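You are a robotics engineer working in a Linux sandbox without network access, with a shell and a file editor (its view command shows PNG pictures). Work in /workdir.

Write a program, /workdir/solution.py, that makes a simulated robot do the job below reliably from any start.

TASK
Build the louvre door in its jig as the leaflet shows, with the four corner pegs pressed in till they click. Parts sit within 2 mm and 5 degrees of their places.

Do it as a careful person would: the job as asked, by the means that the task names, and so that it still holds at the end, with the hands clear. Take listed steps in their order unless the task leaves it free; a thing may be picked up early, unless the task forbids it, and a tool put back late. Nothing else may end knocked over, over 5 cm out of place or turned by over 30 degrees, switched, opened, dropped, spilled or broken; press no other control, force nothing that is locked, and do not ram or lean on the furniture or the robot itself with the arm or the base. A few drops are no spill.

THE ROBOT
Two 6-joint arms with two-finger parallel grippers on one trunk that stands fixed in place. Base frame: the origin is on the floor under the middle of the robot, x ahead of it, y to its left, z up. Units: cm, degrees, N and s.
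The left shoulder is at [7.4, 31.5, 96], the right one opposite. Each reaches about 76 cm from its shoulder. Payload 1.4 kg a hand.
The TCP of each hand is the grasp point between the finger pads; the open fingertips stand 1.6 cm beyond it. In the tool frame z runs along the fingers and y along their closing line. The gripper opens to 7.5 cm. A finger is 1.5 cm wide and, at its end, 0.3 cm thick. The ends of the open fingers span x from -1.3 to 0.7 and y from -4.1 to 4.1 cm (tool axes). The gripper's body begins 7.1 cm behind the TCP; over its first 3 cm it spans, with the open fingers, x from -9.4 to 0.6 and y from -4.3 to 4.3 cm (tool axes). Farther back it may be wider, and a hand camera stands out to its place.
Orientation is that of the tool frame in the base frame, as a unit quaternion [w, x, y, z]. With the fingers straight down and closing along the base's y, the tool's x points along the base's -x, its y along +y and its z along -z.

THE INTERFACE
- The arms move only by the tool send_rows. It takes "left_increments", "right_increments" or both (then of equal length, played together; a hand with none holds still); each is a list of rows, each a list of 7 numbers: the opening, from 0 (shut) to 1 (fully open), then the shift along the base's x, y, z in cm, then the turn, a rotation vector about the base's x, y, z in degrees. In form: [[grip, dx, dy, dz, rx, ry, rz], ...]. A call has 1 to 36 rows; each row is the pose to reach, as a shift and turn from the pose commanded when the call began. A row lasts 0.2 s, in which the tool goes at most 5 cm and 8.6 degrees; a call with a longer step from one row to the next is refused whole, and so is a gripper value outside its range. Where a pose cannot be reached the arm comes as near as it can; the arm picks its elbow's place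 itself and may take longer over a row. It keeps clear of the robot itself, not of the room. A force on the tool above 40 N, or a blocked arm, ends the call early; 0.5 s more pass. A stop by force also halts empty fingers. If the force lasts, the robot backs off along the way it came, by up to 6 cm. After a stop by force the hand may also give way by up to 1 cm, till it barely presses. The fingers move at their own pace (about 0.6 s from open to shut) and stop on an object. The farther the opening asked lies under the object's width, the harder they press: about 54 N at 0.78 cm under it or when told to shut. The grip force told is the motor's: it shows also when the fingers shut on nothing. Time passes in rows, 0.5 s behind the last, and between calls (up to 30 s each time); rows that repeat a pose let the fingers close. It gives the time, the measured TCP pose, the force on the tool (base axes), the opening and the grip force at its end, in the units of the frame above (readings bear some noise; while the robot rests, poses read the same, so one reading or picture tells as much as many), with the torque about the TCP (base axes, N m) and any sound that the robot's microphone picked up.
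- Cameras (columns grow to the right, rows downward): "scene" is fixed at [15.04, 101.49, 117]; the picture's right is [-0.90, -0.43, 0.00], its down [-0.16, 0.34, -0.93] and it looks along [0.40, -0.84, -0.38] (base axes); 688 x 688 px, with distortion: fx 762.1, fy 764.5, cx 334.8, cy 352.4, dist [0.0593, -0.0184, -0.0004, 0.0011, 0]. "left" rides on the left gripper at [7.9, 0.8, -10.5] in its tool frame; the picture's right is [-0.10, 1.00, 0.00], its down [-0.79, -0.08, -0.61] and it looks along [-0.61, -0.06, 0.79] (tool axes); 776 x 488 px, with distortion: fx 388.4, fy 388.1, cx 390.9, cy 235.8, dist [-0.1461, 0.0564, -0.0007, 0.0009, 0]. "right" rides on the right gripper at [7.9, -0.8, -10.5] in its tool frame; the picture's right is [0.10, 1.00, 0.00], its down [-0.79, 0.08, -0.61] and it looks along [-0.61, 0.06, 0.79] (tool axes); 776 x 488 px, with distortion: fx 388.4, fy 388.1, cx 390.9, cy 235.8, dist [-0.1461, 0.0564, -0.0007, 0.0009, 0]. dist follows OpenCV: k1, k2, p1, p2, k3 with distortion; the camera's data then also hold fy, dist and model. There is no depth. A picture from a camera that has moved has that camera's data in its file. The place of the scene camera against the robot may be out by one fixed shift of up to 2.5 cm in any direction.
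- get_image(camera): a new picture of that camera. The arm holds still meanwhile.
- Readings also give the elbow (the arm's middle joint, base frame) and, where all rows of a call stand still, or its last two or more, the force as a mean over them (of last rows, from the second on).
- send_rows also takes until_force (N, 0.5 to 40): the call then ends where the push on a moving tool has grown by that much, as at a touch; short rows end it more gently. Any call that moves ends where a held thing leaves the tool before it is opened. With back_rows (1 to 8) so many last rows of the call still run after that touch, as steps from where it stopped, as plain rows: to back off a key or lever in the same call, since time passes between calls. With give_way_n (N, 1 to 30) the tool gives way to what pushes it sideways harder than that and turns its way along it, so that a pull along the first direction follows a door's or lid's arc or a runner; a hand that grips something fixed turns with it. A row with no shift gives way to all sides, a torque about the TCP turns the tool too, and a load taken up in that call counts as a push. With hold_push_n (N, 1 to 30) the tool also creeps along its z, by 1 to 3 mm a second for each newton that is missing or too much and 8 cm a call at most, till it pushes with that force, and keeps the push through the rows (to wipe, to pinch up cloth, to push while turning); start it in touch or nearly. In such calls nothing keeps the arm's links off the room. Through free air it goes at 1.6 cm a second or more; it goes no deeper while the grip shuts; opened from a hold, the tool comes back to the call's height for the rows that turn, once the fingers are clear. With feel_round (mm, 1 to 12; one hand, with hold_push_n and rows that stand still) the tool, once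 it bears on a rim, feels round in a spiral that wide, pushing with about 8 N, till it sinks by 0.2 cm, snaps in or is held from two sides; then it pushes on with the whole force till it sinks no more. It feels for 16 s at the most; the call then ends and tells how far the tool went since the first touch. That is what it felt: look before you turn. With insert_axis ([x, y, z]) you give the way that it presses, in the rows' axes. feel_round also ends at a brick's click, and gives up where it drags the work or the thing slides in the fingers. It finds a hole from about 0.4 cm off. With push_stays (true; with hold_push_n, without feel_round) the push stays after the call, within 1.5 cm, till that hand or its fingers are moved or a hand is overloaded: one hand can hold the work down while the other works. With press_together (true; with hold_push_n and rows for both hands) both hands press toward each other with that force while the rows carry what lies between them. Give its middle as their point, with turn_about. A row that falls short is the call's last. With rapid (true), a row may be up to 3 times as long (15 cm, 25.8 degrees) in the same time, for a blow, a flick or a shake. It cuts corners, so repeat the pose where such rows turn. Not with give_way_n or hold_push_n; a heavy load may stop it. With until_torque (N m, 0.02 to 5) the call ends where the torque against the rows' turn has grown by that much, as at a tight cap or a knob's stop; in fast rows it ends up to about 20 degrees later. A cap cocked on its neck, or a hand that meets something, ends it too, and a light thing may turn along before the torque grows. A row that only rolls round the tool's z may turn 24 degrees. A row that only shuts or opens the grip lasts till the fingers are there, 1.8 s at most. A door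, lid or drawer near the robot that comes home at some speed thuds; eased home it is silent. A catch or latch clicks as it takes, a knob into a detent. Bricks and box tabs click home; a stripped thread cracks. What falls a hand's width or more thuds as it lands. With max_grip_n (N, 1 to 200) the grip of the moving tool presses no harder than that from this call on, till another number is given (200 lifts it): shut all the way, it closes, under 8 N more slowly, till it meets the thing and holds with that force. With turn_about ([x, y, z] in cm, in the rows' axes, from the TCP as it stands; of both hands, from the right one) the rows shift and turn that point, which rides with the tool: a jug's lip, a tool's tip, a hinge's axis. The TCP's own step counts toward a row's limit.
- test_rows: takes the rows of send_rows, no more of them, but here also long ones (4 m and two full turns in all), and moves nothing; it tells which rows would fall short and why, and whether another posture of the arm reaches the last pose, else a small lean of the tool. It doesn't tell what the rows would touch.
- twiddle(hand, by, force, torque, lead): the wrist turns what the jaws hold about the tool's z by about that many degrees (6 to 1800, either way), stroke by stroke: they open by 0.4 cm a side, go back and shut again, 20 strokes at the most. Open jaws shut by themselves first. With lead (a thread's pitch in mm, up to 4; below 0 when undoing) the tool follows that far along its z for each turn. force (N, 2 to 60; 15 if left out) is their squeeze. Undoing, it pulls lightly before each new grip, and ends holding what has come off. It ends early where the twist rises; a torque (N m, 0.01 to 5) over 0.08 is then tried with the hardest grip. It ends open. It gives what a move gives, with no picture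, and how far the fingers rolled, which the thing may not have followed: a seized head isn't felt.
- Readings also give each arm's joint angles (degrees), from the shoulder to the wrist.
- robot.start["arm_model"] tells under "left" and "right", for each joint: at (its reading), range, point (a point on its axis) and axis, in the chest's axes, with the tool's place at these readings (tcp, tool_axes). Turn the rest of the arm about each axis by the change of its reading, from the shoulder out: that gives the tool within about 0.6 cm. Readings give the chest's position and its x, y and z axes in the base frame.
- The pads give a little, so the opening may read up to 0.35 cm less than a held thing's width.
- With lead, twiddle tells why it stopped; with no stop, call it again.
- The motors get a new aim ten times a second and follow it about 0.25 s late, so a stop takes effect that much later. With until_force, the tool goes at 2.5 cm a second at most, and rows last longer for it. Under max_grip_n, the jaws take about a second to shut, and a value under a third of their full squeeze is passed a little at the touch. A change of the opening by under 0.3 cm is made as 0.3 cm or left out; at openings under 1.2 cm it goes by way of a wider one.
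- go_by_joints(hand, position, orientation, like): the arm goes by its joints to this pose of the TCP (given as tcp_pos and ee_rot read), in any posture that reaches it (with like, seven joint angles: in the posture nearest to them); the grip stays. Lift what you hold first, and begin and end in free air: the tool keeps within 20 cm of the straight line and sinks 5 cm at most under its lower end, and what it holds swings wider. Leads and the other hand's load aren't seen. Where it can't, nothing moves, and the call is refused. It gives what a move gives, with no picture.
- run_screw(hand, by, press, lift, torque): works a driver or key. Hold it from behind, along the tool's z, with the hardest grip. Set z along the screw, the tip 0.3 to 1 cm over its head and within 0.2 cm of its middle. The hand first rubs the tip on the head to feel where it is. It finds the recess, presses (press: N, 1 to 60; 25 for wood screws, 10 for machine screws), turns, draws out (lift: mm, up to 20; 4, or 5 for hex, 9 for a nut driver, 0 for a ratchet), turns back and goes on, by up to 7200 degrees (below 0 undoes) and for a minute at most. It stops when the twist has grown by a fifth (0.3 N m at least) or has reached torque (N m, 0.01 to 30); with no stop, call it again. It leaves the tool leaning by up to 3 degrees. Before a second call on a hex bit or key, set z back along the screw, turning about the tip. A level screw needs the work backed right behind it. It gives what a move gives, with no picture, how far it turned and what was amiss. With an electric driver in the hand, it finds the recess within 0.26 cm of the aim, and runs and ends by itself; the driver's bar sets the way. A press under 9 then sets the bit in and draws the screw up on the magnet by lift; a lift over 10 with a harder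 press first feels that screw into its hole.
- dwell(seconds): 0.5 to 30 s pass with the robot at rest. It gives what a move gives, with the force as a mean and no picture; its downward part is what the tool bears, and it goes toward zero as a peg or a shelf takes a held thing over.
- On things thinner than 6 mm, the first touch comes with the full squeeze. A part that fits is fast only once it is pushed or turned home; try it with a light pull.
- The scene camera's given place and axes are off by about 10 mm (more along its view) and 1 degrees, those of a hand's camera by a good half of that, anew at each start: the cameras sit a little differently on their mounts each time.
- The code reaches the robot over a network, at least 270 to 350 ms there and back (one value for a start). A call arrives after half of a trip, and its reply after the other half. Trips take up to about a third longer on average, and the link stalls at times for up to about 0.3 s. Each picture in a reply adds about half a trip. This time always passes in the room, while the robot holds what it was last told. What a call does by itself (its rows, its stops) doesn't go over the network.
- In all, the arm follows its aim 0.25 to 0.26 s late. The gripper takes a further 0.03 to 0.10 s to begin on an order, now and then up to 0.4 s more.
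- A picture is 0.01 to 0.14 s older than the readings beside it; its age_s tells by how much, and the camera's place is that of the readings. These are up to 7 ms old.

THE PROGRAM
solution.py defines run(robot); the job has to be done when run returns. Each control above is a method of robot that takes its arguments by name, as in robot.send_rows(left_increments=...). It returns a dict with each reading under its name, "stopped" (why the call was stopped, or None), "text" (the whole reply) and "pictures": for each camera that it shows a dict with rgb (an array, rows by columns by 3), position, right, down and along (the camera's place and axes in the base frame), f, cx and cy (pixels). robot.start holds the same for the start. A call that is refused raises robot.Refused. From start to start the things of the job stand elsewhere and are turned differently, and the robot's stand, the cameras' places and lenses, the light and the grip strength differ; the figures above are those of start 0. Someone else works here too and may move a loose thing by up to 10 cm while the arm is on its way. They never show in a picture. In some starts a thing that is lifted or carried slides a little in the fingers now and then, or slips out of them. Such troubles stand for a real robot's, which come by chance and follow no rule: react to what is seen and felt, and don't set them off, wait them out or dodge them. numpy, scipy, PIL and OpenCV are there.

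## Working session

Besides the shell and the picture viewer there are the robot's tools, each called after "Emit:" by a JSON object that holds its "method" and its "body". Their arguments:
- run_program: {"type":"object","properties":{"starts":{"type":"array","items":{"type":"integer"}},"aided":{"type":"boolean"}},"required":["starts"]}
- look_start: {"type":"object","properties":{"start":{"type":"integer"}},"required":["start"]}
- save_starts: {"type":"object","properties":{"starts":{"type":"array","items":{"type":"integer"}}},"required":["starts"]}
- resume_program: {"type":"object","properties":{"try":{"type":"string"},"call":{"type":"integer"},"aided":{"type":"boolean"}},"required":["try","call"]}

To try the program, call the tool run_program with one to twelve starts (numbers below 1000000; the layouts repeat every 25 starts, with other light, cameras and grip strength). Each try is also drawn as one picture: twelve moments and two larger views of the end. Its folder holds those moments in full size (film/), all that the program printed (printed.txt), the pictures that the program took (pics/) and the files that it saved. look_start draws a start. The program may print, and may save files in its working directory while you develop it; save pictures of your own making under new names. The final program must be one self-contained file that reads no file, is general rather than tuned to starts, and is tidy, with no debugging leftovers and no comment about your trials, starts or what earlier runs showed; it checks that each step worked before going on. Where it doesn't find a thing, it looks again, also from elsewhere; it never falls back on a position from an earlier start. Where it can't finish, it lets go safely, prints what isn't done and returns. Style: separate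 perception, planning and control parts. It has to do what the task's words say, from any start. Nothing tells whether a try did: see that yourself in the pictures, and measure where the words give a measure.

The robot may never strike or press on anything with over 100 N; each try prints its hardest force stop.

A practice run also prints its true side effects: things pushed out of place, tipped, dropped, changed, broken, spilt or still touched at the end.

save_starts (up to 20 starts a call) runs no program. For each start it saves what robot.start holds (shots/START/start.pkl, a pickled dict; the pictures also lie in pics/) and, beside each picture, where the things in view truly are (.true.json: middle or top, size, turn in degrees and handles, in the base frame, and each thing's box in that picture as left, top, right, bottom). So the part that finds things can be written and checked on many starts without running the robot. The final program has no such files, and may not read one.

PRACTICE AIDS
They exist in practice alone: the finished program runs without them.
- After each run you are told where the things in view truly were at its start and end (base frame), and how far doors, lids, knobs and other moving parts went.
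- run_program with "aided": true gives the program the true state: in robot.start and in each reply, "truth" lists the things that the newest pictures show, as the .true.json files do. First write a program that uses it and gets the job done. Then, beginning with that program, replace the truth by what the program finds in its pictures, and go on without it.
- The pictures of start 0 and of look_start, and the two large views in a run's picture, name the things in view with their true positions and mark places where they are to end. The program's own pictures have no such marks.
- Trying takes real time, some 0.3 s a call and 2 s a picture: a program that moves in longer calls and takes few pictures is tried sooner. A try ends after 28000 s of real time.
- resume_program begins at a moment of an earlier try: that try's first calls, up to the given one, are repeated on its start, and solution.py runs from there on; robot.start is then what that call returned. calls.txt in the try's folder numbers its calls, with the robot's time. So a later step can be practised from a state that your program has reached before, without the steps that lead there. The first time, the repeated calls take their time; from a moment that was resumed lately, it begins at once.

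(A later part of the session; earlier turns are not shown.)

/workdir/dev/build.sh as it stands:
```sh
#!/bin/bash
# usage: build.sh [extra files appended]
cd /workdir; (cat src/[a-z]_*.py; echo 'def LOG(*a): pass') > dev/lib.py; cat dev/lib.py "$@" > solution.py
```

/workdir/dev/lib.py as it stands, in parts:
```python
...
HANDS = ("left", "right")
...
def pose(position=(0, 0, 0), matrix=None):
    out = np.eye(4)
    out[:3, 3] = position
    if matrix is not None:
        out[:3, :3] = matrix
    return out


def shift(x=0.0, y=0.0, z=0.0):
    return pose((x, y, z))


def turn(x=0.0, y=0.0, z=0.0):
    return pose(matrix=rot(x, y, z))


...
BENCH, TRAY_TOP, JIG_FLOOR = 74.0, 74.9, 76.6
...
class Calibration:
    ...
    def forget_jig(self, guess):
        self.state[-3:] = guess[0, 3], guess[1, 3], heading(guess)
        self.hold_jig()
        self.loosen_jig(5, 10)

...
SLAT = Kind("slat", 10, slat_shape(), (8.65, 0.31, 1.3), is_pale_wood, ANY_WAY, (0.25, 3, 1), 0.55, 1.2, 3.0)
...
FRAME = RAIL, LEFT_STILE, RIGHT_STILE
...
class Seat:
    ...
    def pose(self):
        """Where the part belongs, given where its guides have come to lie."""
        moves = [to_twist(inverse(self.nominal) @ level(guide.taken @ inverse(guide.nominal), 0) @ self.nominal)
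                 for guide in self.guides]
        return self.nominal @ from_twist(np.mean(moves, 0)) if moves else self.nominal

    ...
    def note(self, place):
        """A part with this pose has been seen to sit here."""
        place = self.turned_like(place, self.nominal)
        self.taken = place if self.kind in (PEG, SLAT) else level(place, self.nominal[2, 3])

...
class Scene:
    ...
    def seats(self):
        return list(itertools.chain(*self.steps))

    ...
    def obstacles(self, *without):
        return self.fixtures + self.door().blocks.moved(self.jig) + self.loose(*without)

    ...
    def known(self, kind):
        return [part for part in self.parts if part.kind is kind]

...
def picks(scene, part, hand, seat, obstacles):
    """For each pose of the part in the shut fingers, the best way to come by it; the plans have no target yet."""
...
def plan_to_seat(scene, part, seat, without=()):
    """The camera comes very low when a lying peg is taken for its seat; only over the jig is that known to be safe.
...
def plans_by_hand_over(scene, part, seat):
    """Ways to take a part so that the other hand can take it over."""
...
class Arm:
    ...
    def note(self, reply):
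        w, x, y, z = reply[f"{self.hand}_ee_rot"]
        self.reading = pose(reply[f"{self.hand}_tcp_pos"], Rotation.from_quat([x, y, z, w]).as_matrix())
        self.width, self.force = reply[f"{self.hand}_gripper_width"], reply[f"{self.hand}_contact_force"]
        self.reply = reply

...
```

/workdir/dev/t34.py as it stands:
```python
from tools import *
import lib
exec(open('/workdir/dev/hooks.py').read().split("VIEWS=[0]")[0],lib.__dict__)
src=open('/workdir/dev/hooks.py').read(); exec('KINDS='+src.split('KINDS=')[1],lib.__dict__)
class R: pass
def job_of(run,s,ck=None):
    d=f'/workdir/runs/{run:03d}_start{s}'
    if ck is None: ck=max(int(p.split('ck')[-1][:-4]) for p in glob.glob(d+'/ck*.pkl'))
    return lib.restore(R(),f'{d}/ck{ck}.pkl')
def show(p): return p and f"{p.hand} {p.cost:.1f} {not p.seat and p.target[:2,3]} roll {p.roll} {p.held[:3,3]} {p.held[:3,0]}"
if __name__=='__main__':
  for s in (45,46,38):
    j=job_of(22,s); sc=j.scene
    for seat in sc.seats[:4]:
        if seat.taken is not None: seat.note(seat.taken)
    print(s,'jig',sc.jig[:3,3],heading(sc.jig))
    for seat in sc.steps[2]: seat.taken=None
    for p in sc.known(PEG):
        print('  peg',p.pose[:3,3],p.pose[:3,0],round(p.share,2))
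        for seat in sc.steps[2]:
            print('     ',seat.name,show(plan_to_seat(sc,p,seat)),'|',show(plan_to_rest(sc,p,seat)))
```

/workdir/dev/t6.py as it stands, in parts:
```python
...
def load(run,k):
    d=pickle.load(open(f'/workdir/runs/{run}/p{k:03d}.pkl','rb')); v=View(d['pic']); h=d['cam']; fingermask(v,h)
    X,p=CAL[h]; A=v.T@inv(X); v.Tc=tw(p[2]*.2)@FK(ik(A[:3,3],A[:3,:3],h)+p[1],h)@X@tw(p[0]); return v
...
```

Emit:
{"method": "run_program", "body": {"starts": [325,333], "aided": true}}

```text
start 325: the program ran to its end; ended at 206 s after 92 calls; force stops 0; side effects: none; picture: runs/065_start325/film.png
truly, at the start (base frame, cm): louvre jig middle [48.6, 13.2, 75.8], turned 93.0 degrees; left slotted stile middle [52.5, -5.5, 76.3], turned -90.0 degrees; lapped rail middle [52.5, -18.5, 76.3], turned 0.0 degrees; cover strip middle [50.2, 60.4, 76.0], turned -88.0 degrees; right slotted stile middle [52.5, -11.9, 76.3], turned -90.0 degrees; lapped rail middle [52.5, -24.9, 76.3], turned 0.0 degrees; cover strip middle [50.4, 54.6, 76.0], turned -88.0 degrees; louvre slat middle [36.8, 42.2, 76.4], turned -88.0 degrees; louvre slat middle [39.9, 42.3, 76.4], turned -88.0 degrees; louvre slat middle [43.0, 42.5, 76.4], turned -88.0 degrees; louvre slat middle [46.1, 42.6, 76.4], turned -88.0 degrees; louvre slat middle [49.2, 42.7, 76.4], turned -88.0 degrees; louvre slat middle [52.3, 42.8, 76.4], turned -88.0 degrees; louvre slat middle [55.4, 42.9, 76.4], turned -88.0 degrees; louvre slat middle [58.5, 43.0, 76.4], turned -88.0 degrees; louvre slat middle [61.6, 43.1, 76.4], turned -88.0 degrees
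truly, at the end (base frame, cm): louvre jig middle [40.5, 15.1, 75.7], turned 93.0 degrees; left slotted stile middle [52.5, -5.5, 76.3], turned -90.0 degrees; lapped rail middle [52.5, -18.5, 76.3], turned 0.0 degrees; cover strip middle [50.2, 60.4, 76.0], turned -88.0 degrees; right slotted stile middle [52.5, -11.9, 76.3], turned -90.0 degrees; lapped rail middle [52.5, -24.9, 76.3], turned 0.0 degrees; cover strip middle [50.4, 54.6, 76.0], turned -88.0 degrees; louvre slat middle [36.8, 42.2, 76.4], turned -88.0 degrees; louvre slat middle [39.9, 42.3, 76.4], turned -88.0 degrees; louvre slat middle [43.0, 42.5, 76.4], turned -88.0 degrees; louvre slat middle [46.1, 42.6, 76.4], turned -88.0 degrees; louvre slat middle [49.2, 42.7, 76.4], turned -88.0 degrees; louvre slat middle [52.3, 42.8, 76.4], turned -88.0 degrees; louvre slat middle [55.4, 42.9, 76.4], turned -88.0 degrees; louvre slat middle [58.5, 43.0, 76.4], turned -88.0 degrees; louvre slat middle [61.6, 43.1, 76.4], turned -88.0 degrees

start 333: the program ran to its end; ended at 131 s after 53 calls; force stops 0; side effects: none; picture: runs/065_start333/film.png
truly, at the start (base frame, cm): louvre jig middle [32.5, 14.0, 75.8], turned -90.0 degrees; left slotted stile middle [32.2, -4.8, 76.3], turned -90.0 degrees; lapped rail middle [32.3, -17.8, 76.3], turned 0.0 degrees; cover strip middle [21.7, 61.1, 74.9], turned -81.0 degrees; right slotted stile middle [32.2, -11.2, 76.3], turned -90.0 degrees; lapped rail middle [32.3, -24.2, 76.3], turned 0.0 degrees; cover strip middle [31.1, 53.0, 76.0], turned -82.0 degrees; louvre slat middle [18.8, 39.3, 76.4], turned -82.0 degrees; louvre slat middle [21.9, 39.8, 76.4], turned -82.0 degrees; louvre slat middle [25.0, 40.2, 76.4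], turned -82.0 degrees; louvre slat middle [28.1, 40.6, 76.4], turned -82.0 degrees; louvre slat middle [31.1, 41.0, 76.4], turned -82.0 degrees; louvre slat middle [34.2, 41.4, 76.4], turned -82.0 degrees; louvre slat middle [37.3, 41.8, 76.4], turned -82.0 degrees; louvre slat middle [40.3, 42.2, 76.4], turned -82.0 degrees; louvre slat middle [43.4, 42.6, 76.4], turned -82.0 degrees
truly, at the end (base frame, cm): louvre jig middle [32.5, 14.0, 75.8], turned -90.0 degrees; left slotted stile middle [32.2, -4.8, 76.3], turned -90.0 degrees; lapped rail middle [32.3, -17.8, 76.3], turned 0.0 degrees; cover strip middle [21.7, 61.1, 74.9], turned -81.0 degrees; right slotted stile middle [32.2, -11.2, 76.3], turned -90.0 degrees; lapped rail middle [32.3, -24.2, 76.3], turned 0.0 degrees; cover strip middle [31.1, 53.0, 76.0], turned -82.0 degrees; louvre slat middle [18.8, 39.3, 76.4], turned -82.0 degrees; louvre slat middle [21.9, 39.8, 76.4], turned -82.0 degrees; louvre slat middle [25.0, 40.2, 76.4], turned -82.0 degrees; louvre slat middle [28.1, 40.6, 76.4], turned -82.0 degrees; louvre slat middle [31.1, 41.0, 76.4], turned -82.0 degrees; louvre slat middle [34.2, 41.4, 76.4], turned -82.0 degrees; louvre slat middle [37.3, 41.8, 76.4], turned -82.0 degrees; louvre slat middle [40.3, 42.2, 76.4], turned -82.0 degrees; louvre slat middle [43.4, 42.6, 76.4], turned -82.0 degrees
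```

```bash
cd /workdir; sed -n '26,80p' runs/065_start325/log.txt | cut -c1-180; echo; sed -n '14,40p' runs/065_start333/log.txt | cut -c1-200; sed -n 30,50p runs/063_start300/log.txt | cut -c1-140
```

```text
[53]   found slat [39.26 43.46 76.46] yaw 93 tilt 1 share 0.79
[53]   found slat [45.46 43.72 76.54] yaw 93 tilt 1 share 0.77
[53]   found slat [42.33 43.66 76.54] yaw 93 tilt 1 share 0.75
[53] CHECKPOINT
[53]    jig [48.49 14.25] -176.1 miss 8.8
[55]     door v25 n=132 s=0.82 [ 0.11 -0.04 -0.12  0.23  0.4  -0.24]
[58]    haul 0.0 [0. 0. 0.] [0. 0. 0.] [-0.1, 0.1, 2.1]
[59]    haul 0.2 [-1.53  0.07 -0.06] [-1.02  0.05 -0.04] [7.1, -0.1, -2.7]
[60]    haul 0.3 [-3.18  0.22 -0.1 ] [-1.1   0.1  -0.02] [5.3, 1.1, -2.0]
[61]    haul 0.4 [-4.74  0.53 -0.2 ] [-1.04  0.21 -0.07] [9.4, -0.9, -3.0]
[62]    haul 0.9 [-5.91  1.08 -0.29] [-0.78  0.37 -0.06] [7.0, -0.9, -5.0]
[63]    haul 1.6 [-6.57  1.69 -0.33] [-0.44  0.41 -0.02] [6.1, -1.1, -1.5]
[64]    haul 2.6 [-6.91  2.22 -0.34] [-0.23  0.35 -0.01] [7.0, -2.1, -1.4]
[65]    haul 3.8 [-6.88  2.41 -0.33] [0.02 0.13 0.  ] [6.7, -2.1, -2.0]
[66]    haul 4.9 [-7.06  2.48 -0.25] [-0.13  0.05  0.05] [8.8, -1.0, -0.9]
[67]    haul 6.3 [-6.67  2.41  0.07] [ 0.26 -0.05  0.22] [7.0, -2.4, -2.5]
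[68]    haul 7.7 [-6.41  2.2   0.42] [ 0.18 -0.14  0.23] [8.0, 0.1, -2.6]
[69]    NOTE 69 left hand out of reach, approached as far as the arm can row 2 (row 2: the arm would meet the robot's body; short by 0.4 cm and 0.0 degrees) [23.54, 21.79, 78.17] [
[74]     find jig [(261, 0.85, [40.0, 15.5]), (68, 0.39, [50.0, 47.7]), (59, 0.42, [51.7, -15.1]), (263, 0.86, [40.0, 15.5])]
[74]    jig [40.08 15.42] -173.2 miss 1.0
[76]     door v27 n=75 s=0.67 [ 0.12  0.08 -0.05 -0.09 -0.15  0.05]
[77]    NOTE 77 left hand out of reach, approached as far as the arm can row 2 (row 2: the arm would meet the robot's body; short by 1.4 cm and 0.0 degrees) [18.67, 24.3, 81.83] [-
[81]    haul 0.0 [0. 0. 0.] [0. 0. 0.] [-0.5, 0.4, 1.8]
[82]    haul 0.4 [0.55 0.81 0.07] [0.37 0.54 0.05] [-4.2, -2.8, 0.3]
[83]    haul 0.4 [1.1  1.6  0.11] [0.36 0.53 0.03] [-2.9, -3.7, 0.8]
[84]    haul 0.4 [1.64 2.36 0.14] [0.36 0.51 0.02] [-3.0, -3.3, 0.3]
[85]    haul 0.6 [1.98 2.8  0.2 ] [0.23 0.29 0.04] [-2.9, -3.2, -0.3]
[86]    haul 0.7 [2.31 3.15 0.28] [0.22 0.23 0.05] [-5.2, -1.3, -0.4]
[87]    haul 0.9 [2.54 3.23 0.24] [ 0.15  0.06 -0.02] [-2.4, 0.9, -7.5]
[92]     find jig [(199, 0.86, [40.4, 15.9]), (45, 0.47, [44.6, 47.2]), (116, 0.48, [51.6, -13.6]), (199, 0.86, [40.4, 15.9])]
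[92] CHECKPOINT

[44]   found rail [ 32.23 -18.16  76.17] yaw 0 tilt 0 share 0.92
[44]   found rail [ 32.24 -24.56  76.19] yaw 0 tilt 0 share 0.94
[44]   found tray [ 32.29 -29.82  75.28] yaw 0 tilt 0 share 0.98
[53]   found cover strip [31.41 53.26 76.51] yaw 7 tilt 2 share 0.82
[53]   found cover strip [30.03 40.3  75.73] yaw 97 tilt 5 share 0.70
[53]   found slat [37.49 41.89 76.57] yaw 97 tilt 0 share 0.80
[53]   found slat [40.62 42.29 76.46] yaw 97 tilt 0 share 0.81
[53]   found slat [34.47 41.48 76.51] yaw 97 tilt 0 share 0.77
[53]   found slat [22.16 39.93 76.44] yaw 97 tilt 0 share 0.74
[53]   found slat [43.71 42.7  76.5 ] yaw 97 tilt 0 share 0.83
[53]   found slat [25.23 40.34 76.47] yaw 97 tilt 1 share 0.74
[53]   found slat [19.07 39.58 76.46] yaw 97 tilt 1 share 0.71
[53]   found slat [46.8  43.07 76.44] yaw 97 tilt 1 share 0.76
[53] CHECKPOINT
[53] CHECKPOINT
[53]    jig [48.52 14.4 ] -176.0 miss 8.7
[55]     door v25 n=117 s=0.71 [ 0.03 -0.05  0.09  0.25  0.3  -0.26]
[59]    haul 0.0 [0. 0. 0.] [0. 0. 0.] [-1.8, -0.5, 0.9]
[60]    haul 0.2 [-1.57  0.12 -0.14] [-1.05  0.08 -0.09] [4.5, 0.7, -3.0]
[61]    haul 0.3 [-3.18  0.38 -0.18] [-1.08  0.17 -0.03] [3.8, 0.9, -2.7]
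[62]    haul 0.6 [-4.51  0.82 -0.28] [-0.88  0.3  -0.07] [7.1, -1.7, -4.8]
[63]    haul 1.2 [-5.41  1.42 -0.3 ] [-0.6   0.4  -0.01] [7.0, -1.1, 0.2]
[64]    haul 1.9 [-6.1   1.79 -0.36] [-0.46  0.25 -0.04] [6.7, -2.1, -3.2]
[65]    haul 3.2 [-6.04  2.03 -0.41] [ 0.04  0.16 -0.03] [7.2, -1.0, -0.7]
[66]    haul 4.3 [-6.18  2.04 -0.51] [-0.09  0.01 -0.06] [9.4, -2.7, -2.9]
[67]    haul 5.5 [-6.09  2.01 -0.55] [ 0.06 -0.02 -0.03] [8.5, -1.2, -1.5]
[68]    haul 6.8 [-6.    1.83 -0.39] [ 0.06 -0.12  0.11] [7.9, -1.5, -1.9]
[69]    haul 8.1 [-5.89  1.68 -0.19] [ 0.07 -0.1   0.13] [5.0, -1.9, -2.5]
[70]    haul 8.8 [-5.8   1.48 -0.02] [ 0.06 -0.14  0.11] [6.6, -0.8, -1.6]
[75]     find jig [(213, 0.88, [40.2, 15.5]), (34, 0.35, [35.9, 41.7]), (63, 0.43, [50.1, 47.5]), (213, 0.88, [40.2, 15.5])]
[75]    jig [40.17 15.51] -173.1 miss 1.0
[77]     door v27 n=128 s=0.74 [ 0.02  0.19 -0.14  0.3   0.21 -0.09]
[81]    haul 0.0 [0. 0. 0.] [0. 0. 0.] [-0.2, -0.7, 1.7]
[82]    haul 0.6 [0.39 0.54 0.09] [0.26 0.36 0.06] [0.1, -2.8, -3.3]
[83]    haul 0.7 [0.77 0.94 0.21] [0.25 0.27 0.08] [-0.9, -1.7, -3.6]
[84]    haul 0.9 [1.06 1.04 0.35] [0.2  0.07 0.09] [-2.0, 0.3, -4.0]
```

```bash
cd /workdir; dev/build.sh; cd dev; cat > t61.py <<'E'
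from t34 import *
import time
j=job_of(65,333,53); sc=j.scene
print(sc.calibration.state)
sc.calibration.forget_jig(shift(40.2,14.1,JIG_FLOOR)@turn(z=-3))
for s in sc.seats[:4]: s.note(s.pose)
sc.parts=[p for p in sc.parts if p.kind not in FRAME]
sl=sorted(sc.known(SLAT),key=lambda p:p.pose[0,3])
for p in sl: print(p.pose[:3,3],p.pose[:3,0],p.pose[:3,2])
sc.parts=[p for p in sc.parts if not any(p is q for q in sl[2:])]
seat=[s for s in sc.seats if s.name=='slat 8'][0]
for p in sl[:2]:
    t=time.time()
    print(show(plan_to_seat(sc,p,seat)), {h:len(list(picks(sc,p,h,seat,sc.obstacles(p)))) for h in HANDS}, [show(x) for x in plans_by_hand_over(sc,p,seat)] if 0 else '', time.time()-t)
E
python t61.py; tail -70 ../runs/064_start333/calls.txt | awk '{printf "%s:%s:%s ", $1,$2,substr($4,1,1)}'
```

```text
[-0.25  0.38 -0.37 -0.46 -1.5   2.38  0.11  0.38  0.53  0.28 -0.06  0.37 -0.03  0.13 -0.63  0.01 -0.14  0.31  0.72 -0.36  0.08  1.36  0.03  0.07  0.63  0.42  0.05 -0.37  0.05 -0.28 -1.11 -0.01 32.73
 13.8  -0.4 ]
[19.07 39.58 76.46] [-0.12  0.99  0.01] [ 0.01 -0.01  1.  ]
[22.16 39.93 76.44] [-0.12  0.99  0.01] [ 0.   -0.01  1.  ]
[25.23 40.34 76.47] [-0.12  0.99  0.01] [ 0.02 -0.    1.  ]
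[34.47 41.48 76.51] [-0.12  0.99  0.  ] [ 0. -0.  1.]
[37.49 41.89 76.57] [-0.12  0.99  0.  ] [ 0. -0.  1.]
[40.62 42.29 76.46] [-0.12  0.99  0.  ] [ 0. -0.  1.]
[43.71 42.7  76.5 ] [-0.12  0.99 -0.  ] [0. 0. 1.]
[46.8  43.07 76.44] [-0.12  0.99 -0.01] [0.01 0.01 1.  ]
left 7.1 False roll 20 [-4.17 -0.24  2.08] [-1.    0.    0.09] {'left': 50, 'right': 0}  8.663538932800293
left 2.8 False roll 10 [-3.   -0.12  1.49] [-1.   -0.   -0.09] {'left': 142, 'right': 0}  4.111544370651245
714:1418.0:s 715:1419.7:s 716:1425.5:s 717:1429.5:s 718:1429.9:g 719:1431.2:s 720:1431.5:g 721:1434.2:s 722:1435.9:s 723:1437.4:s 724:1438.7:s 725:1440.7:s 726:1442.2:s 727:1443.9:s 728:1444.3:g 729:1446.1:s 730:1447.4:s 731:1449.2:s 732:1449.6:g 733:1452.7:s 734:1453.1:g 735:1457.9:s 736:1458.3:g 737:1460.4:s 738:1460.7:g 739:1464.2:s 740:1464.6:g 741:1467.3:s 742:1467.6:g 743:1478.2:s 744:1478.5:g 745:1480.6:s 746:1481.0:g 747:1484.5:s 748:1484.8:g 749:1487.6:s 750:1487.9:g 751:1498.2:s 752:1498.6:g 753:1500.6:s 754:1501.0:g 755:1504.5:s 756:1504.9:g 757:1507.6:s 758:1508.0:g 759:1517.8:s 760:1518.2:g 761:1520.3:s 762:1520.7:g 763:1524.1:s 764:1524.5:g 765:1527.2:s 766:1527.6:g 767:1537.5:s 768:1537.9:g 769:1540.0:s 770:1540.3:g 771:1543.8:s 772:1544.2:g 773:1546.9:s 774:1547.3:g 775:1557.4:s 776:1557.8:g 777:1559.9:s 778:1560.3:g 779:1563.8:s 780:1564.2:g 781:1567.0:s 782:1567.3:g 783:1578.5:s 
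```

```bash
cd /workdir; python - <<'E'
import cv2,numpy as np,glob,pickle
d='runs/064_start325/pics/'
ims=[cv2.imread(d+f'{n}_left.png') for n in ('071','073','076','100')]
cv2.imwrite('/tmp/a.png',np.vstack([np.hstack(ims[:2]),np.hstack(ims[2:])]))
ims=[cv2.imdecode(pickle.load(open(f'runs/065_start333/v{k:03d}.pkl','rb'))['pic']['png'],1)[...,::-1] for k in (21,22,23,24)]
cv2.imwrite('/tmp/b.png',np.vstack([np.hstack(ims[:2]),np.hstack(ims[2:])]))
E
cat src/e_scene.py | sed -n 1,330p
```

```text
# ======================================================================================
# Perception: the jig and the parts on the bench
# ======================================================================================

JIG = jig_shape()
CHEST = sum((Blocks.box((-5.6, -2.3, -11), (5.6, 2.3, 5), pose(arm_base(hand), rot(z=angle)))
             for hand in HANDS for angle in range(0, 180, 45)), Blocks.box((-15, -43.8, 79), (16.3, 43.8, 85.2)))
LEAFLET_SIDES = 29, 24  # how far the leaflet may reach from the jig's middle, and how far it mostly does
ARM_NOISE = spread(0.08, 0.08, 0.08, 0.15, 0.15, 0.15)
PLAY = spread(0.03, 0.03, 0.01, 0.05, 0.03, 0.15)


class Scene:
    """What is known about the bench."""

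    def __init__(self, calibration):
        self.calibration, self.parts, self.steps = calibration, [], leaflet_steps()
        self.load, self.vacated, self.failed_grips = None, {}, []
        self.first_jig, self.red_at_foot, self.leaflet_side = None, 0.0, LEAFLET_SIDES[0]

    @property
    def jig(self):
        return self.calibration.jig()

    @property
    def seats(self):
        return list(itertools.chain(*self.steps))

    def door(self, without=None):
        """The jig with the parts in it as one shape."""
        shape = Shape()
        shape.include(JIG, np.eye(4))
        for seat in self.seats:
            if seat.taken is not None and seat is not without:
                shape.include(seat.kind.shape, seat.taken)
        return shape

    @property
    def fixtures(self):
        """The work is laid out round the jig: the leaflet leans back behind it, and a wall may be at the far right."""
        fixtures = CHEST + Blocks.box((0, -120, 60), (120, 120, BENCH))
        if self.first_jig is not None:
            middle = shift(*self.first_jig[:2, 3], BENCH)
            fixtures += Blocks.box((0, -self.leaflet_side, -1), (12, self.leaflet_side, 32),
                                   middle @ shift(22) @ turn(y=24))
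            fixtures += Blocks.box((-80, -90, 0), (80, -76, 80), middle)
        return fixtures

    def in_work_area(self, place):
        x, y = (place - self.first_jig)[:2, 3]
        return -30 < x < (22 if abs(y) < self.leaflet_side else 30) and abs(y) < 62

    def on_brink(self, peg):
        """Whether a peg lies along the very end of the tray, from where a touch sends it rolling far off."""
        places = [inverse(tray.pose) @ peg.pose for tray in self.known(TRAY)]
        return any(16.1 < abs(place[0, 3]) < 17 and -2 < place[1, 3] < 27 and abs(place[1, 0]) > 0.9
                   for place in places)

    def loose(self, *without):
        return sum((part.blocks for part in self.parts if part not in without), Blocks())

    def obstacles(self, *without):
        return self.fixtures + self.door().blocks.moved(self.jig) + self.loose(*without)

    def over_jig(self, place):
        return (np.abs(inverse(self.jig) @ place)[:2, 3] < (15, 12.5)).all()

    def known(self, kind):
        return [part for part in self.parts if part.kind is kind]

    def missing(self, kind):
        seated = sum(seat.kind is kind and seat.taken is not None for seat in self.seats)
        return kind.count - len(self.known(kind)) - seated

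    def arm_doubt(self, view, place):
        """Covariance of a pose in a picture that stems from the arm, as a twist about that pose."""
        if view.doubt is None:
            view.doubt = self.calibration.tool_spread(view.hand, backward(view.hand, view.reading)) + 2 * ARM_NOISE
        return carry_spread(view.doubt, inverse(place) @ view.tool)

    # ---- the jig

    def find_jig(self, view, expected=()):
        """Search the whole picture for the jig."""
        self.calibration.hold_jig()
        colour = is_jig_green if self.steps[0][0].taken is None else is_jig_or_door
        guesses = [guess @ turn(z=90 * round((heading(self.jig) - heading(guess)) / 90))
                   for guess in itertools.islice(propose([view], (16.1, 13.3), colour, JIG_FLOOR), 3)]
        guesses += [guess @ turn(z=90) for guess in guesses[:2] if self.first_jig is None]
        fits = [locate(view, self.door(), guess, self.arm_doubt(view, guess) + spread(2.5, 2.5, 0.1, 0.1, 0.1, 5),
                       self.hiding(view), searches=3, enough=0.76) for guess in [*guesses, *expected]]
        LOG("    find jig", [(fit.count, round(fit.share, 2), fit.pose[:2, 3].round(1).tolist()) for fit in fits])  # dev
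        fits = [fit for fit in fits if fit.share > 0.6 and fit.count > 90]
        if not fits:
            return None
        fit = max(fits, key=lambda fit: fit.merit)
        self.calibration.forget_jig(fit.pose)
        return self.learn(view, fit)

    def hiding(self, view):
        """What may hide the door in this picture."""
        load = self.load
        held = load.part.kind.shape.blocks.moved(view.tool @ load.held) if load and load.hand == view.hand else Blocks()
        return held + self.loose() + CHEST

    def sight_jig(self, view, least_share=0.5):
        """The jig's pose as this picture shows it, or None."""
        self.calibration.loosen_jig(0.04, 0.08)
        fit = locate(view, self.door(), self.jig, self.arm_doubt(view, self.jig), self.hiding(view), enough=0.72)
        LOG(f"    door v{view.number} n={fit.count} s={fit.share:.2f}", to_twist(inverse(view.tool) @ self.jig @ inverse(fit.pose) @ view.tool))  # dev
        if fit.share < least_share or fit.count < 30:
            return None
        return self.learn(view, fit)

    def sight_strained(self, view):
        """The jig's pose in a picture taken while the arm bears on it and bends, or None; that teaches nothing."""
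        cov = self.arm_doubt(view, self.jig) + spread(0.25, 0.25, 0.25, 0.4, 0.4, 0.4)
        fit = locate(view, self.door(), self.jig, cov, self.hiding(view), enough=0.72)
        LOG(f"    strained v{view.number} n={fit.count} s={fit.share:.2f}", to_twist(inverse(self.jig) @ fit.pose))  # dev
        return fit.pose if fit.share > 0.6 and fit.count > 25 else None

    def learn(self, view, fit):
        tool_in_jig = inverse(fit.pose) @ view.tool
        cov = carry_spread(2 * np.linalg.inv(fit.information + 0.1 * np.eye(6)), inverse(tool_in_jig)) + ARM_NOISE
        self.calibration.learn(view.hand, backward(view.hand, view.reading), tool_in_jig, cov)
        view.tool = self.calibration.truly(view.hand, view.reading)
        return view.tool @ inverse(tool_in_jig)

    def weigh_corners(self, view, jig):
        """Gather evidence on which end of the jig has the red corners."""
        for end, side in itertools.product(BOTH, BOTH):
            points = apply(jig, [(end * 15.3, side * y, 1.0) for y in (9.5, 10.3, 11.0)]
                           + [(end * x, side * 12.3, 1.0) for x in (12.5, 13.3, 14.0)])
            red, green, _ = view.colours(points[view.shows(points)]).T
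            self.red_at_foot -= end * np.sum((red - green) / (red + green + 1) - 0.2)

    def sight_seated(self, view, jig, seat, guess, cov):
        """Fit a part that lies in the jig; the poses are in the jig's frame."""
        fit = locate(view, seat.kind.shape, jig @ guess, cov, self.hiding(view) + self.door(seat).blocks.moved(jig))
        fit.pose = inverse(jig) @ fit.pose
        return fit

    def sight_in_seat(self, view, jig, seat):
        """The fit of the part that was put into this seat, or None."""
        kind = seat.kind
        covs = [spread(0.8, 0.08, 0.08, 0.01, 2, 2)] if kind is PEG else \
            [spread(0.12, 0.1, 0.15, 1, 0.6, 0.5), spread(0.5, 0.4, 0.8, 5, 3, 2)]
        fits = [self.sight_seated(view, jig, seat, seat.taken, cov) for cov in covs]
        LOG("      in seat", [(fit.count, round(fit.share, 2)) for fit in fits])  # dev
        fit = fits[0] if fits[0].share > fits[-1].share - 0.12 else fits[-1]
        return fit if fit.share > kind.least_share and fit.count > 12 else None

    def sight_guides(self, view, jig, seat):
        """The parts that lead another one in have some play in the jig."""
        for guide in seat.guides:
            fit = self.sight_seated(view, jig, guide, guide.taken, PLAY)
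            if fit.share > 0.6:
                guide.taken = level(fit.pose, guide.nominal[2, 3])

    # ---- loose parts

    def follow(self, part, views, others, most=4):
        """Correct a part's pose by each picture that shows it; gives its pose as the last of them shows it."""
        def cover(view):
            return (view.shows(part.spine) / np.linalg.norm(part.spine - view.camera[:3, 3], axis=1)).mean()

        shown = None
        for view in sorted((view for view in views if cover(view) > 0.003), key=cover, reverse=True)[:most]:
            total = part.cov + self.arm_doubt(view, part.pose)
            fit = locate(view, part.kind.shape, part.pose, total, others, searches=1 + 2 * (len(views) == 1))
            move = to_twist(inverse(part.pose) @ fit.pose)
            coloured = part.kind.coloured(view, fit.pose, others) if len(views) > 1 else 1.0
            part.hits += coloured * fit.count - move @ np.linalg.solve(total, move)
            part.seen += len(fit.seen)
            if coloured * fit.share > 0.4 and fit.count > 12:
                gain, shown = part.cov @ np.linalg.inv(total), fit
                part.pose = part.pose @ from_twist(gain @ move)
                part.cov, part.looks = part.cov - gain @ (total - fit.cov) @ gain.T, part.looks + 1
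            elif part.seen > 100 and part.share < 0.3:
                break
        return shown

    def sight_close(self, view, part, others):
        """The part's pose as a picture from just above it shows it, or None."""
        kind, length, cov = part.kind, part.kind.size[0], part.cov + self.arm_doubt(view, part.pose)
        narrow = spread(0.07 * length, 0.05, 0.05, 0, 0, 0)
        wide = spread(0.3 * length, 0.4, 0.3, 0, 8 / length, 10 / length)
        fit, _ = locate_either(view, kind.shape, part.pose, cov + narrow, cov + wide, others)
        LOG(f"    part v{view.number}", fit.count, round(fit.share, 2), to_twist(inverse(part.pose) @ fit.pose))  # dev
        return fit.pose if fit.share > min(kind.least_share, 0.6) - 0.05 and fit.count > 12 else None

    def candidates(self, views, kinds, rolls, heights):
        """Parts of these like kinds, rolled about their length by one of these angles, that the pictures may show."""
        first, others, missing = kinds[0], self.obstacles(), sum(map(self.missing, kinds))
        length, width, depth = np.take(first.size, [0, 2, 1] if rolls[0] % 180 else [0, 1, 2])
        cov = spread(0.1 * length + 0.3, 0.3, *first.askew, 1 + 10 / length)
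        clear = []
        for group in [views] + [[view] for view in views]:
            if len(clear) >= missing + (first is PEG and missing):
                return
            for height in heights:
                tops = (top for top in propose(group, (min(length, 11.2), width), first.has_colour, height)
                        if self.in_work_area(top)
                        and others.distance(top[None, :3, 3])[0] > 0.2 + 0.6 * (first is SLAT))
                for top in itertools.islice(tops, missing + 3):
                    tries = [Part(kind, top @ shift(z=-depth) @ turn(z=yaw) @ turn(x=roll),
                                  carry_spread(cov, turn(x=-roll)))
                             for kind in kinds for roll in rolls for yaw in ((0,) if kind.symmetries[1:] else (0, 180))]
                    if any(map(tries[0].overlaps, clear)):
                        continue
                    for part in tries:
                        self.follow(part, views, others)
                    best = max(tries, key=lambda part: part.merit)
                    if np.median(others.distance(best.spine)) > depth - 0.7:
                        clear += [best] if best.share > first.least_share + 0.15 and best.looks >= 2 else []
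                        yield best

    def lying_pegs(self, views):
        return self.candidates(views, (PEG,), (0,), (TRAY_TOP + PegShape.RADIUS,))

    def reconsider(self, part, views):
        """The best reading of a part that may lean in any way, by all these pictures."""
        kind, others, length = part.kind, self.obstacles(), part.kind.size[0]
        wide = spread(0.3 + 0.08 * length, 0.4, 0.6, 0.01 if kind is PEG else 20, 2 + 30 / length, 1 + 25 / length)
        starts, tries = [part.pose] * 4, [part.pose]
        if kind is PEG:
            starts += [level(part.pose) @ turn(z=yaw) @ turn(y=dip) for yaw in range(0, 360, 45) for dip in (25, 65)]
        else:
            starts += [part.pose @ turn(x=roll) for roll in (40, -40)]
            if kind in (LEFT_STILE, RIGHT_STILE):  # the slots look alike
                starts += [part.pose @ shift(x) for x in (2, -2, 4, -4)]
            wide = carry_spread(wide, inverse(part.pose) @ level(part.pose))
        for start in starts:
            rough = search_pose(views, kind.shape, start, wide, others)
            tries.append(search_pose(views, kind.shape, rough, wide / 6, others))
        tries = [Part(kind, place, wide / 12) for place in tries]
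        if kind is PEG:
            flat = spread(0.4, 0.4, 0.4, 0.01, 0.5, 18)
            tries += [Part(kind, search_pose(views, kind.shape, level(part.pose), flat, others), flat / 12)
                      for _ in range(2)]
        for again in tries:
            self.follow(again, views, others, most=5)
        return max((again for again in tries if again.rests_on(others)), default=Part(kind, part.pose, wide),
                   key=lambda again: again.merit - 40 * again.unsteadiness(others))

    def best_of(self, parts):
        """These readings of missing parts, best first, as long as any is missing and no known part has that place."""
        for part in sorted(parts, key=lambda part: -part.merit):
            if self.missing(part.kind) > 0 and not any(map(part.overlaps, self.parts)):
                yield part

    def add(self, part):
        """Note a loose part; it cannot be inside what it lies on."""
        up = np.abs(part.pose[2, :3])
        depth = PegShape.RADIUS if part.kind is PEG and up[0] < 0.7 else np.min(part.kind.size / np.maximum(up, 1e-6))
        below = part.pose[:3, 3] - np.outer(np.arange(0, depth, 0.02), UP)
        part.pose = shift(z=0.02 * np.sum(self.obstacles().distance(below) < 0)) @ part.pose
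        self.parts.append(part)
        LOG(f"  found {part.kind.name} {part.pose[:3, 3]} yaw {heading(part.pose):.0f} tilt {tilt(part.pose):.0f} share {part.share:.2f}")  # dev

    def discover(self, views, kinds, rolls, heights):
        """Note the parts of these kinds that are still missing and that the pictures show."""
        for part in self.best_of(self.candidates(views, kinds, rolls, heights)):
            if part.share > part.kind.least_share + 0.05 and part.looks >= 2:
                self.add(part)

    def strays(self, views, kind):
        """Readings of a part of this kind that may have come to lie in any way and on anything."""
        guesses, readings = [], []
        for rolls, heights in kind.lies:
            guesses += self.candidates(views, (kind,), rolls, heights)
        for guess in self.best_of(guesses):
            if len(readings) < 8 and not any(part.share > 0.72 and guess.overlaps(part) for part in readings):
                readings.append(self.reconsider(guess, views))
        return readings

    # ---- the part in the hand

    def sight_load(self, view):
        """Correct the held part's pose in the tool frame; tells whether it has slid in the fingers."""
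        kind, held = self.load.part.kind, self.load.held
        wobble = 3 if kind is STRIP and tilt(self.load.part.pose) > 20 else 0.7
        steady, loose = (carry_spread(cov, inverse(held) @ shift(z=1.0))
                         for cov in (spread(0.16, 0.04, 0.1, 0.5, 0.6, 0.5), spread(0.5, 0.04, 0.5, wobble, 7, wobble)))
        fit, slid = locate_either(view, kind.shape, view.tool @ held, steady, loose,
                                  handicap={SLAT: 25, PEG: 5, STRIP: 4}.get(kind, 1))
        if fit.share < (0.66 if kind in FRAME else 0.4):
            guesses = [shift(z=1) @ turn(y=angle) @ shift(z=-1) @ held for angle in (15, -15, 30, -30, 45, -45)]
            guesses += [held @ shift(x) for x in (1, -1, 2, -2, 3, -3) if kind in FRAME]
            fits = [locate(view, kind.shape, view.tool @ guess, loose) for guess in guesses]
            LOG("      swivelled", [(fit.count, round(fit.share, 2)) for fit in fits])  # dev
            fits = [other for other in fits if other.share > max(0.55, fit.share + 0.1) and other.count > 12]
            fit, slid = max(fits, key=lambda fit: fit.merit, default=fit), True
        LOG(f"    held v{view.number} n={fit.count} s={fit.share:.2f}", to_twist(inverse(held) @ inverse(view.tool) @ fit.pose), "SLID" * slid)  # dev
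        if fit.share > 0.4:
            self.load.held = inverse(view.tool) @ fit.pose
        return slid
```

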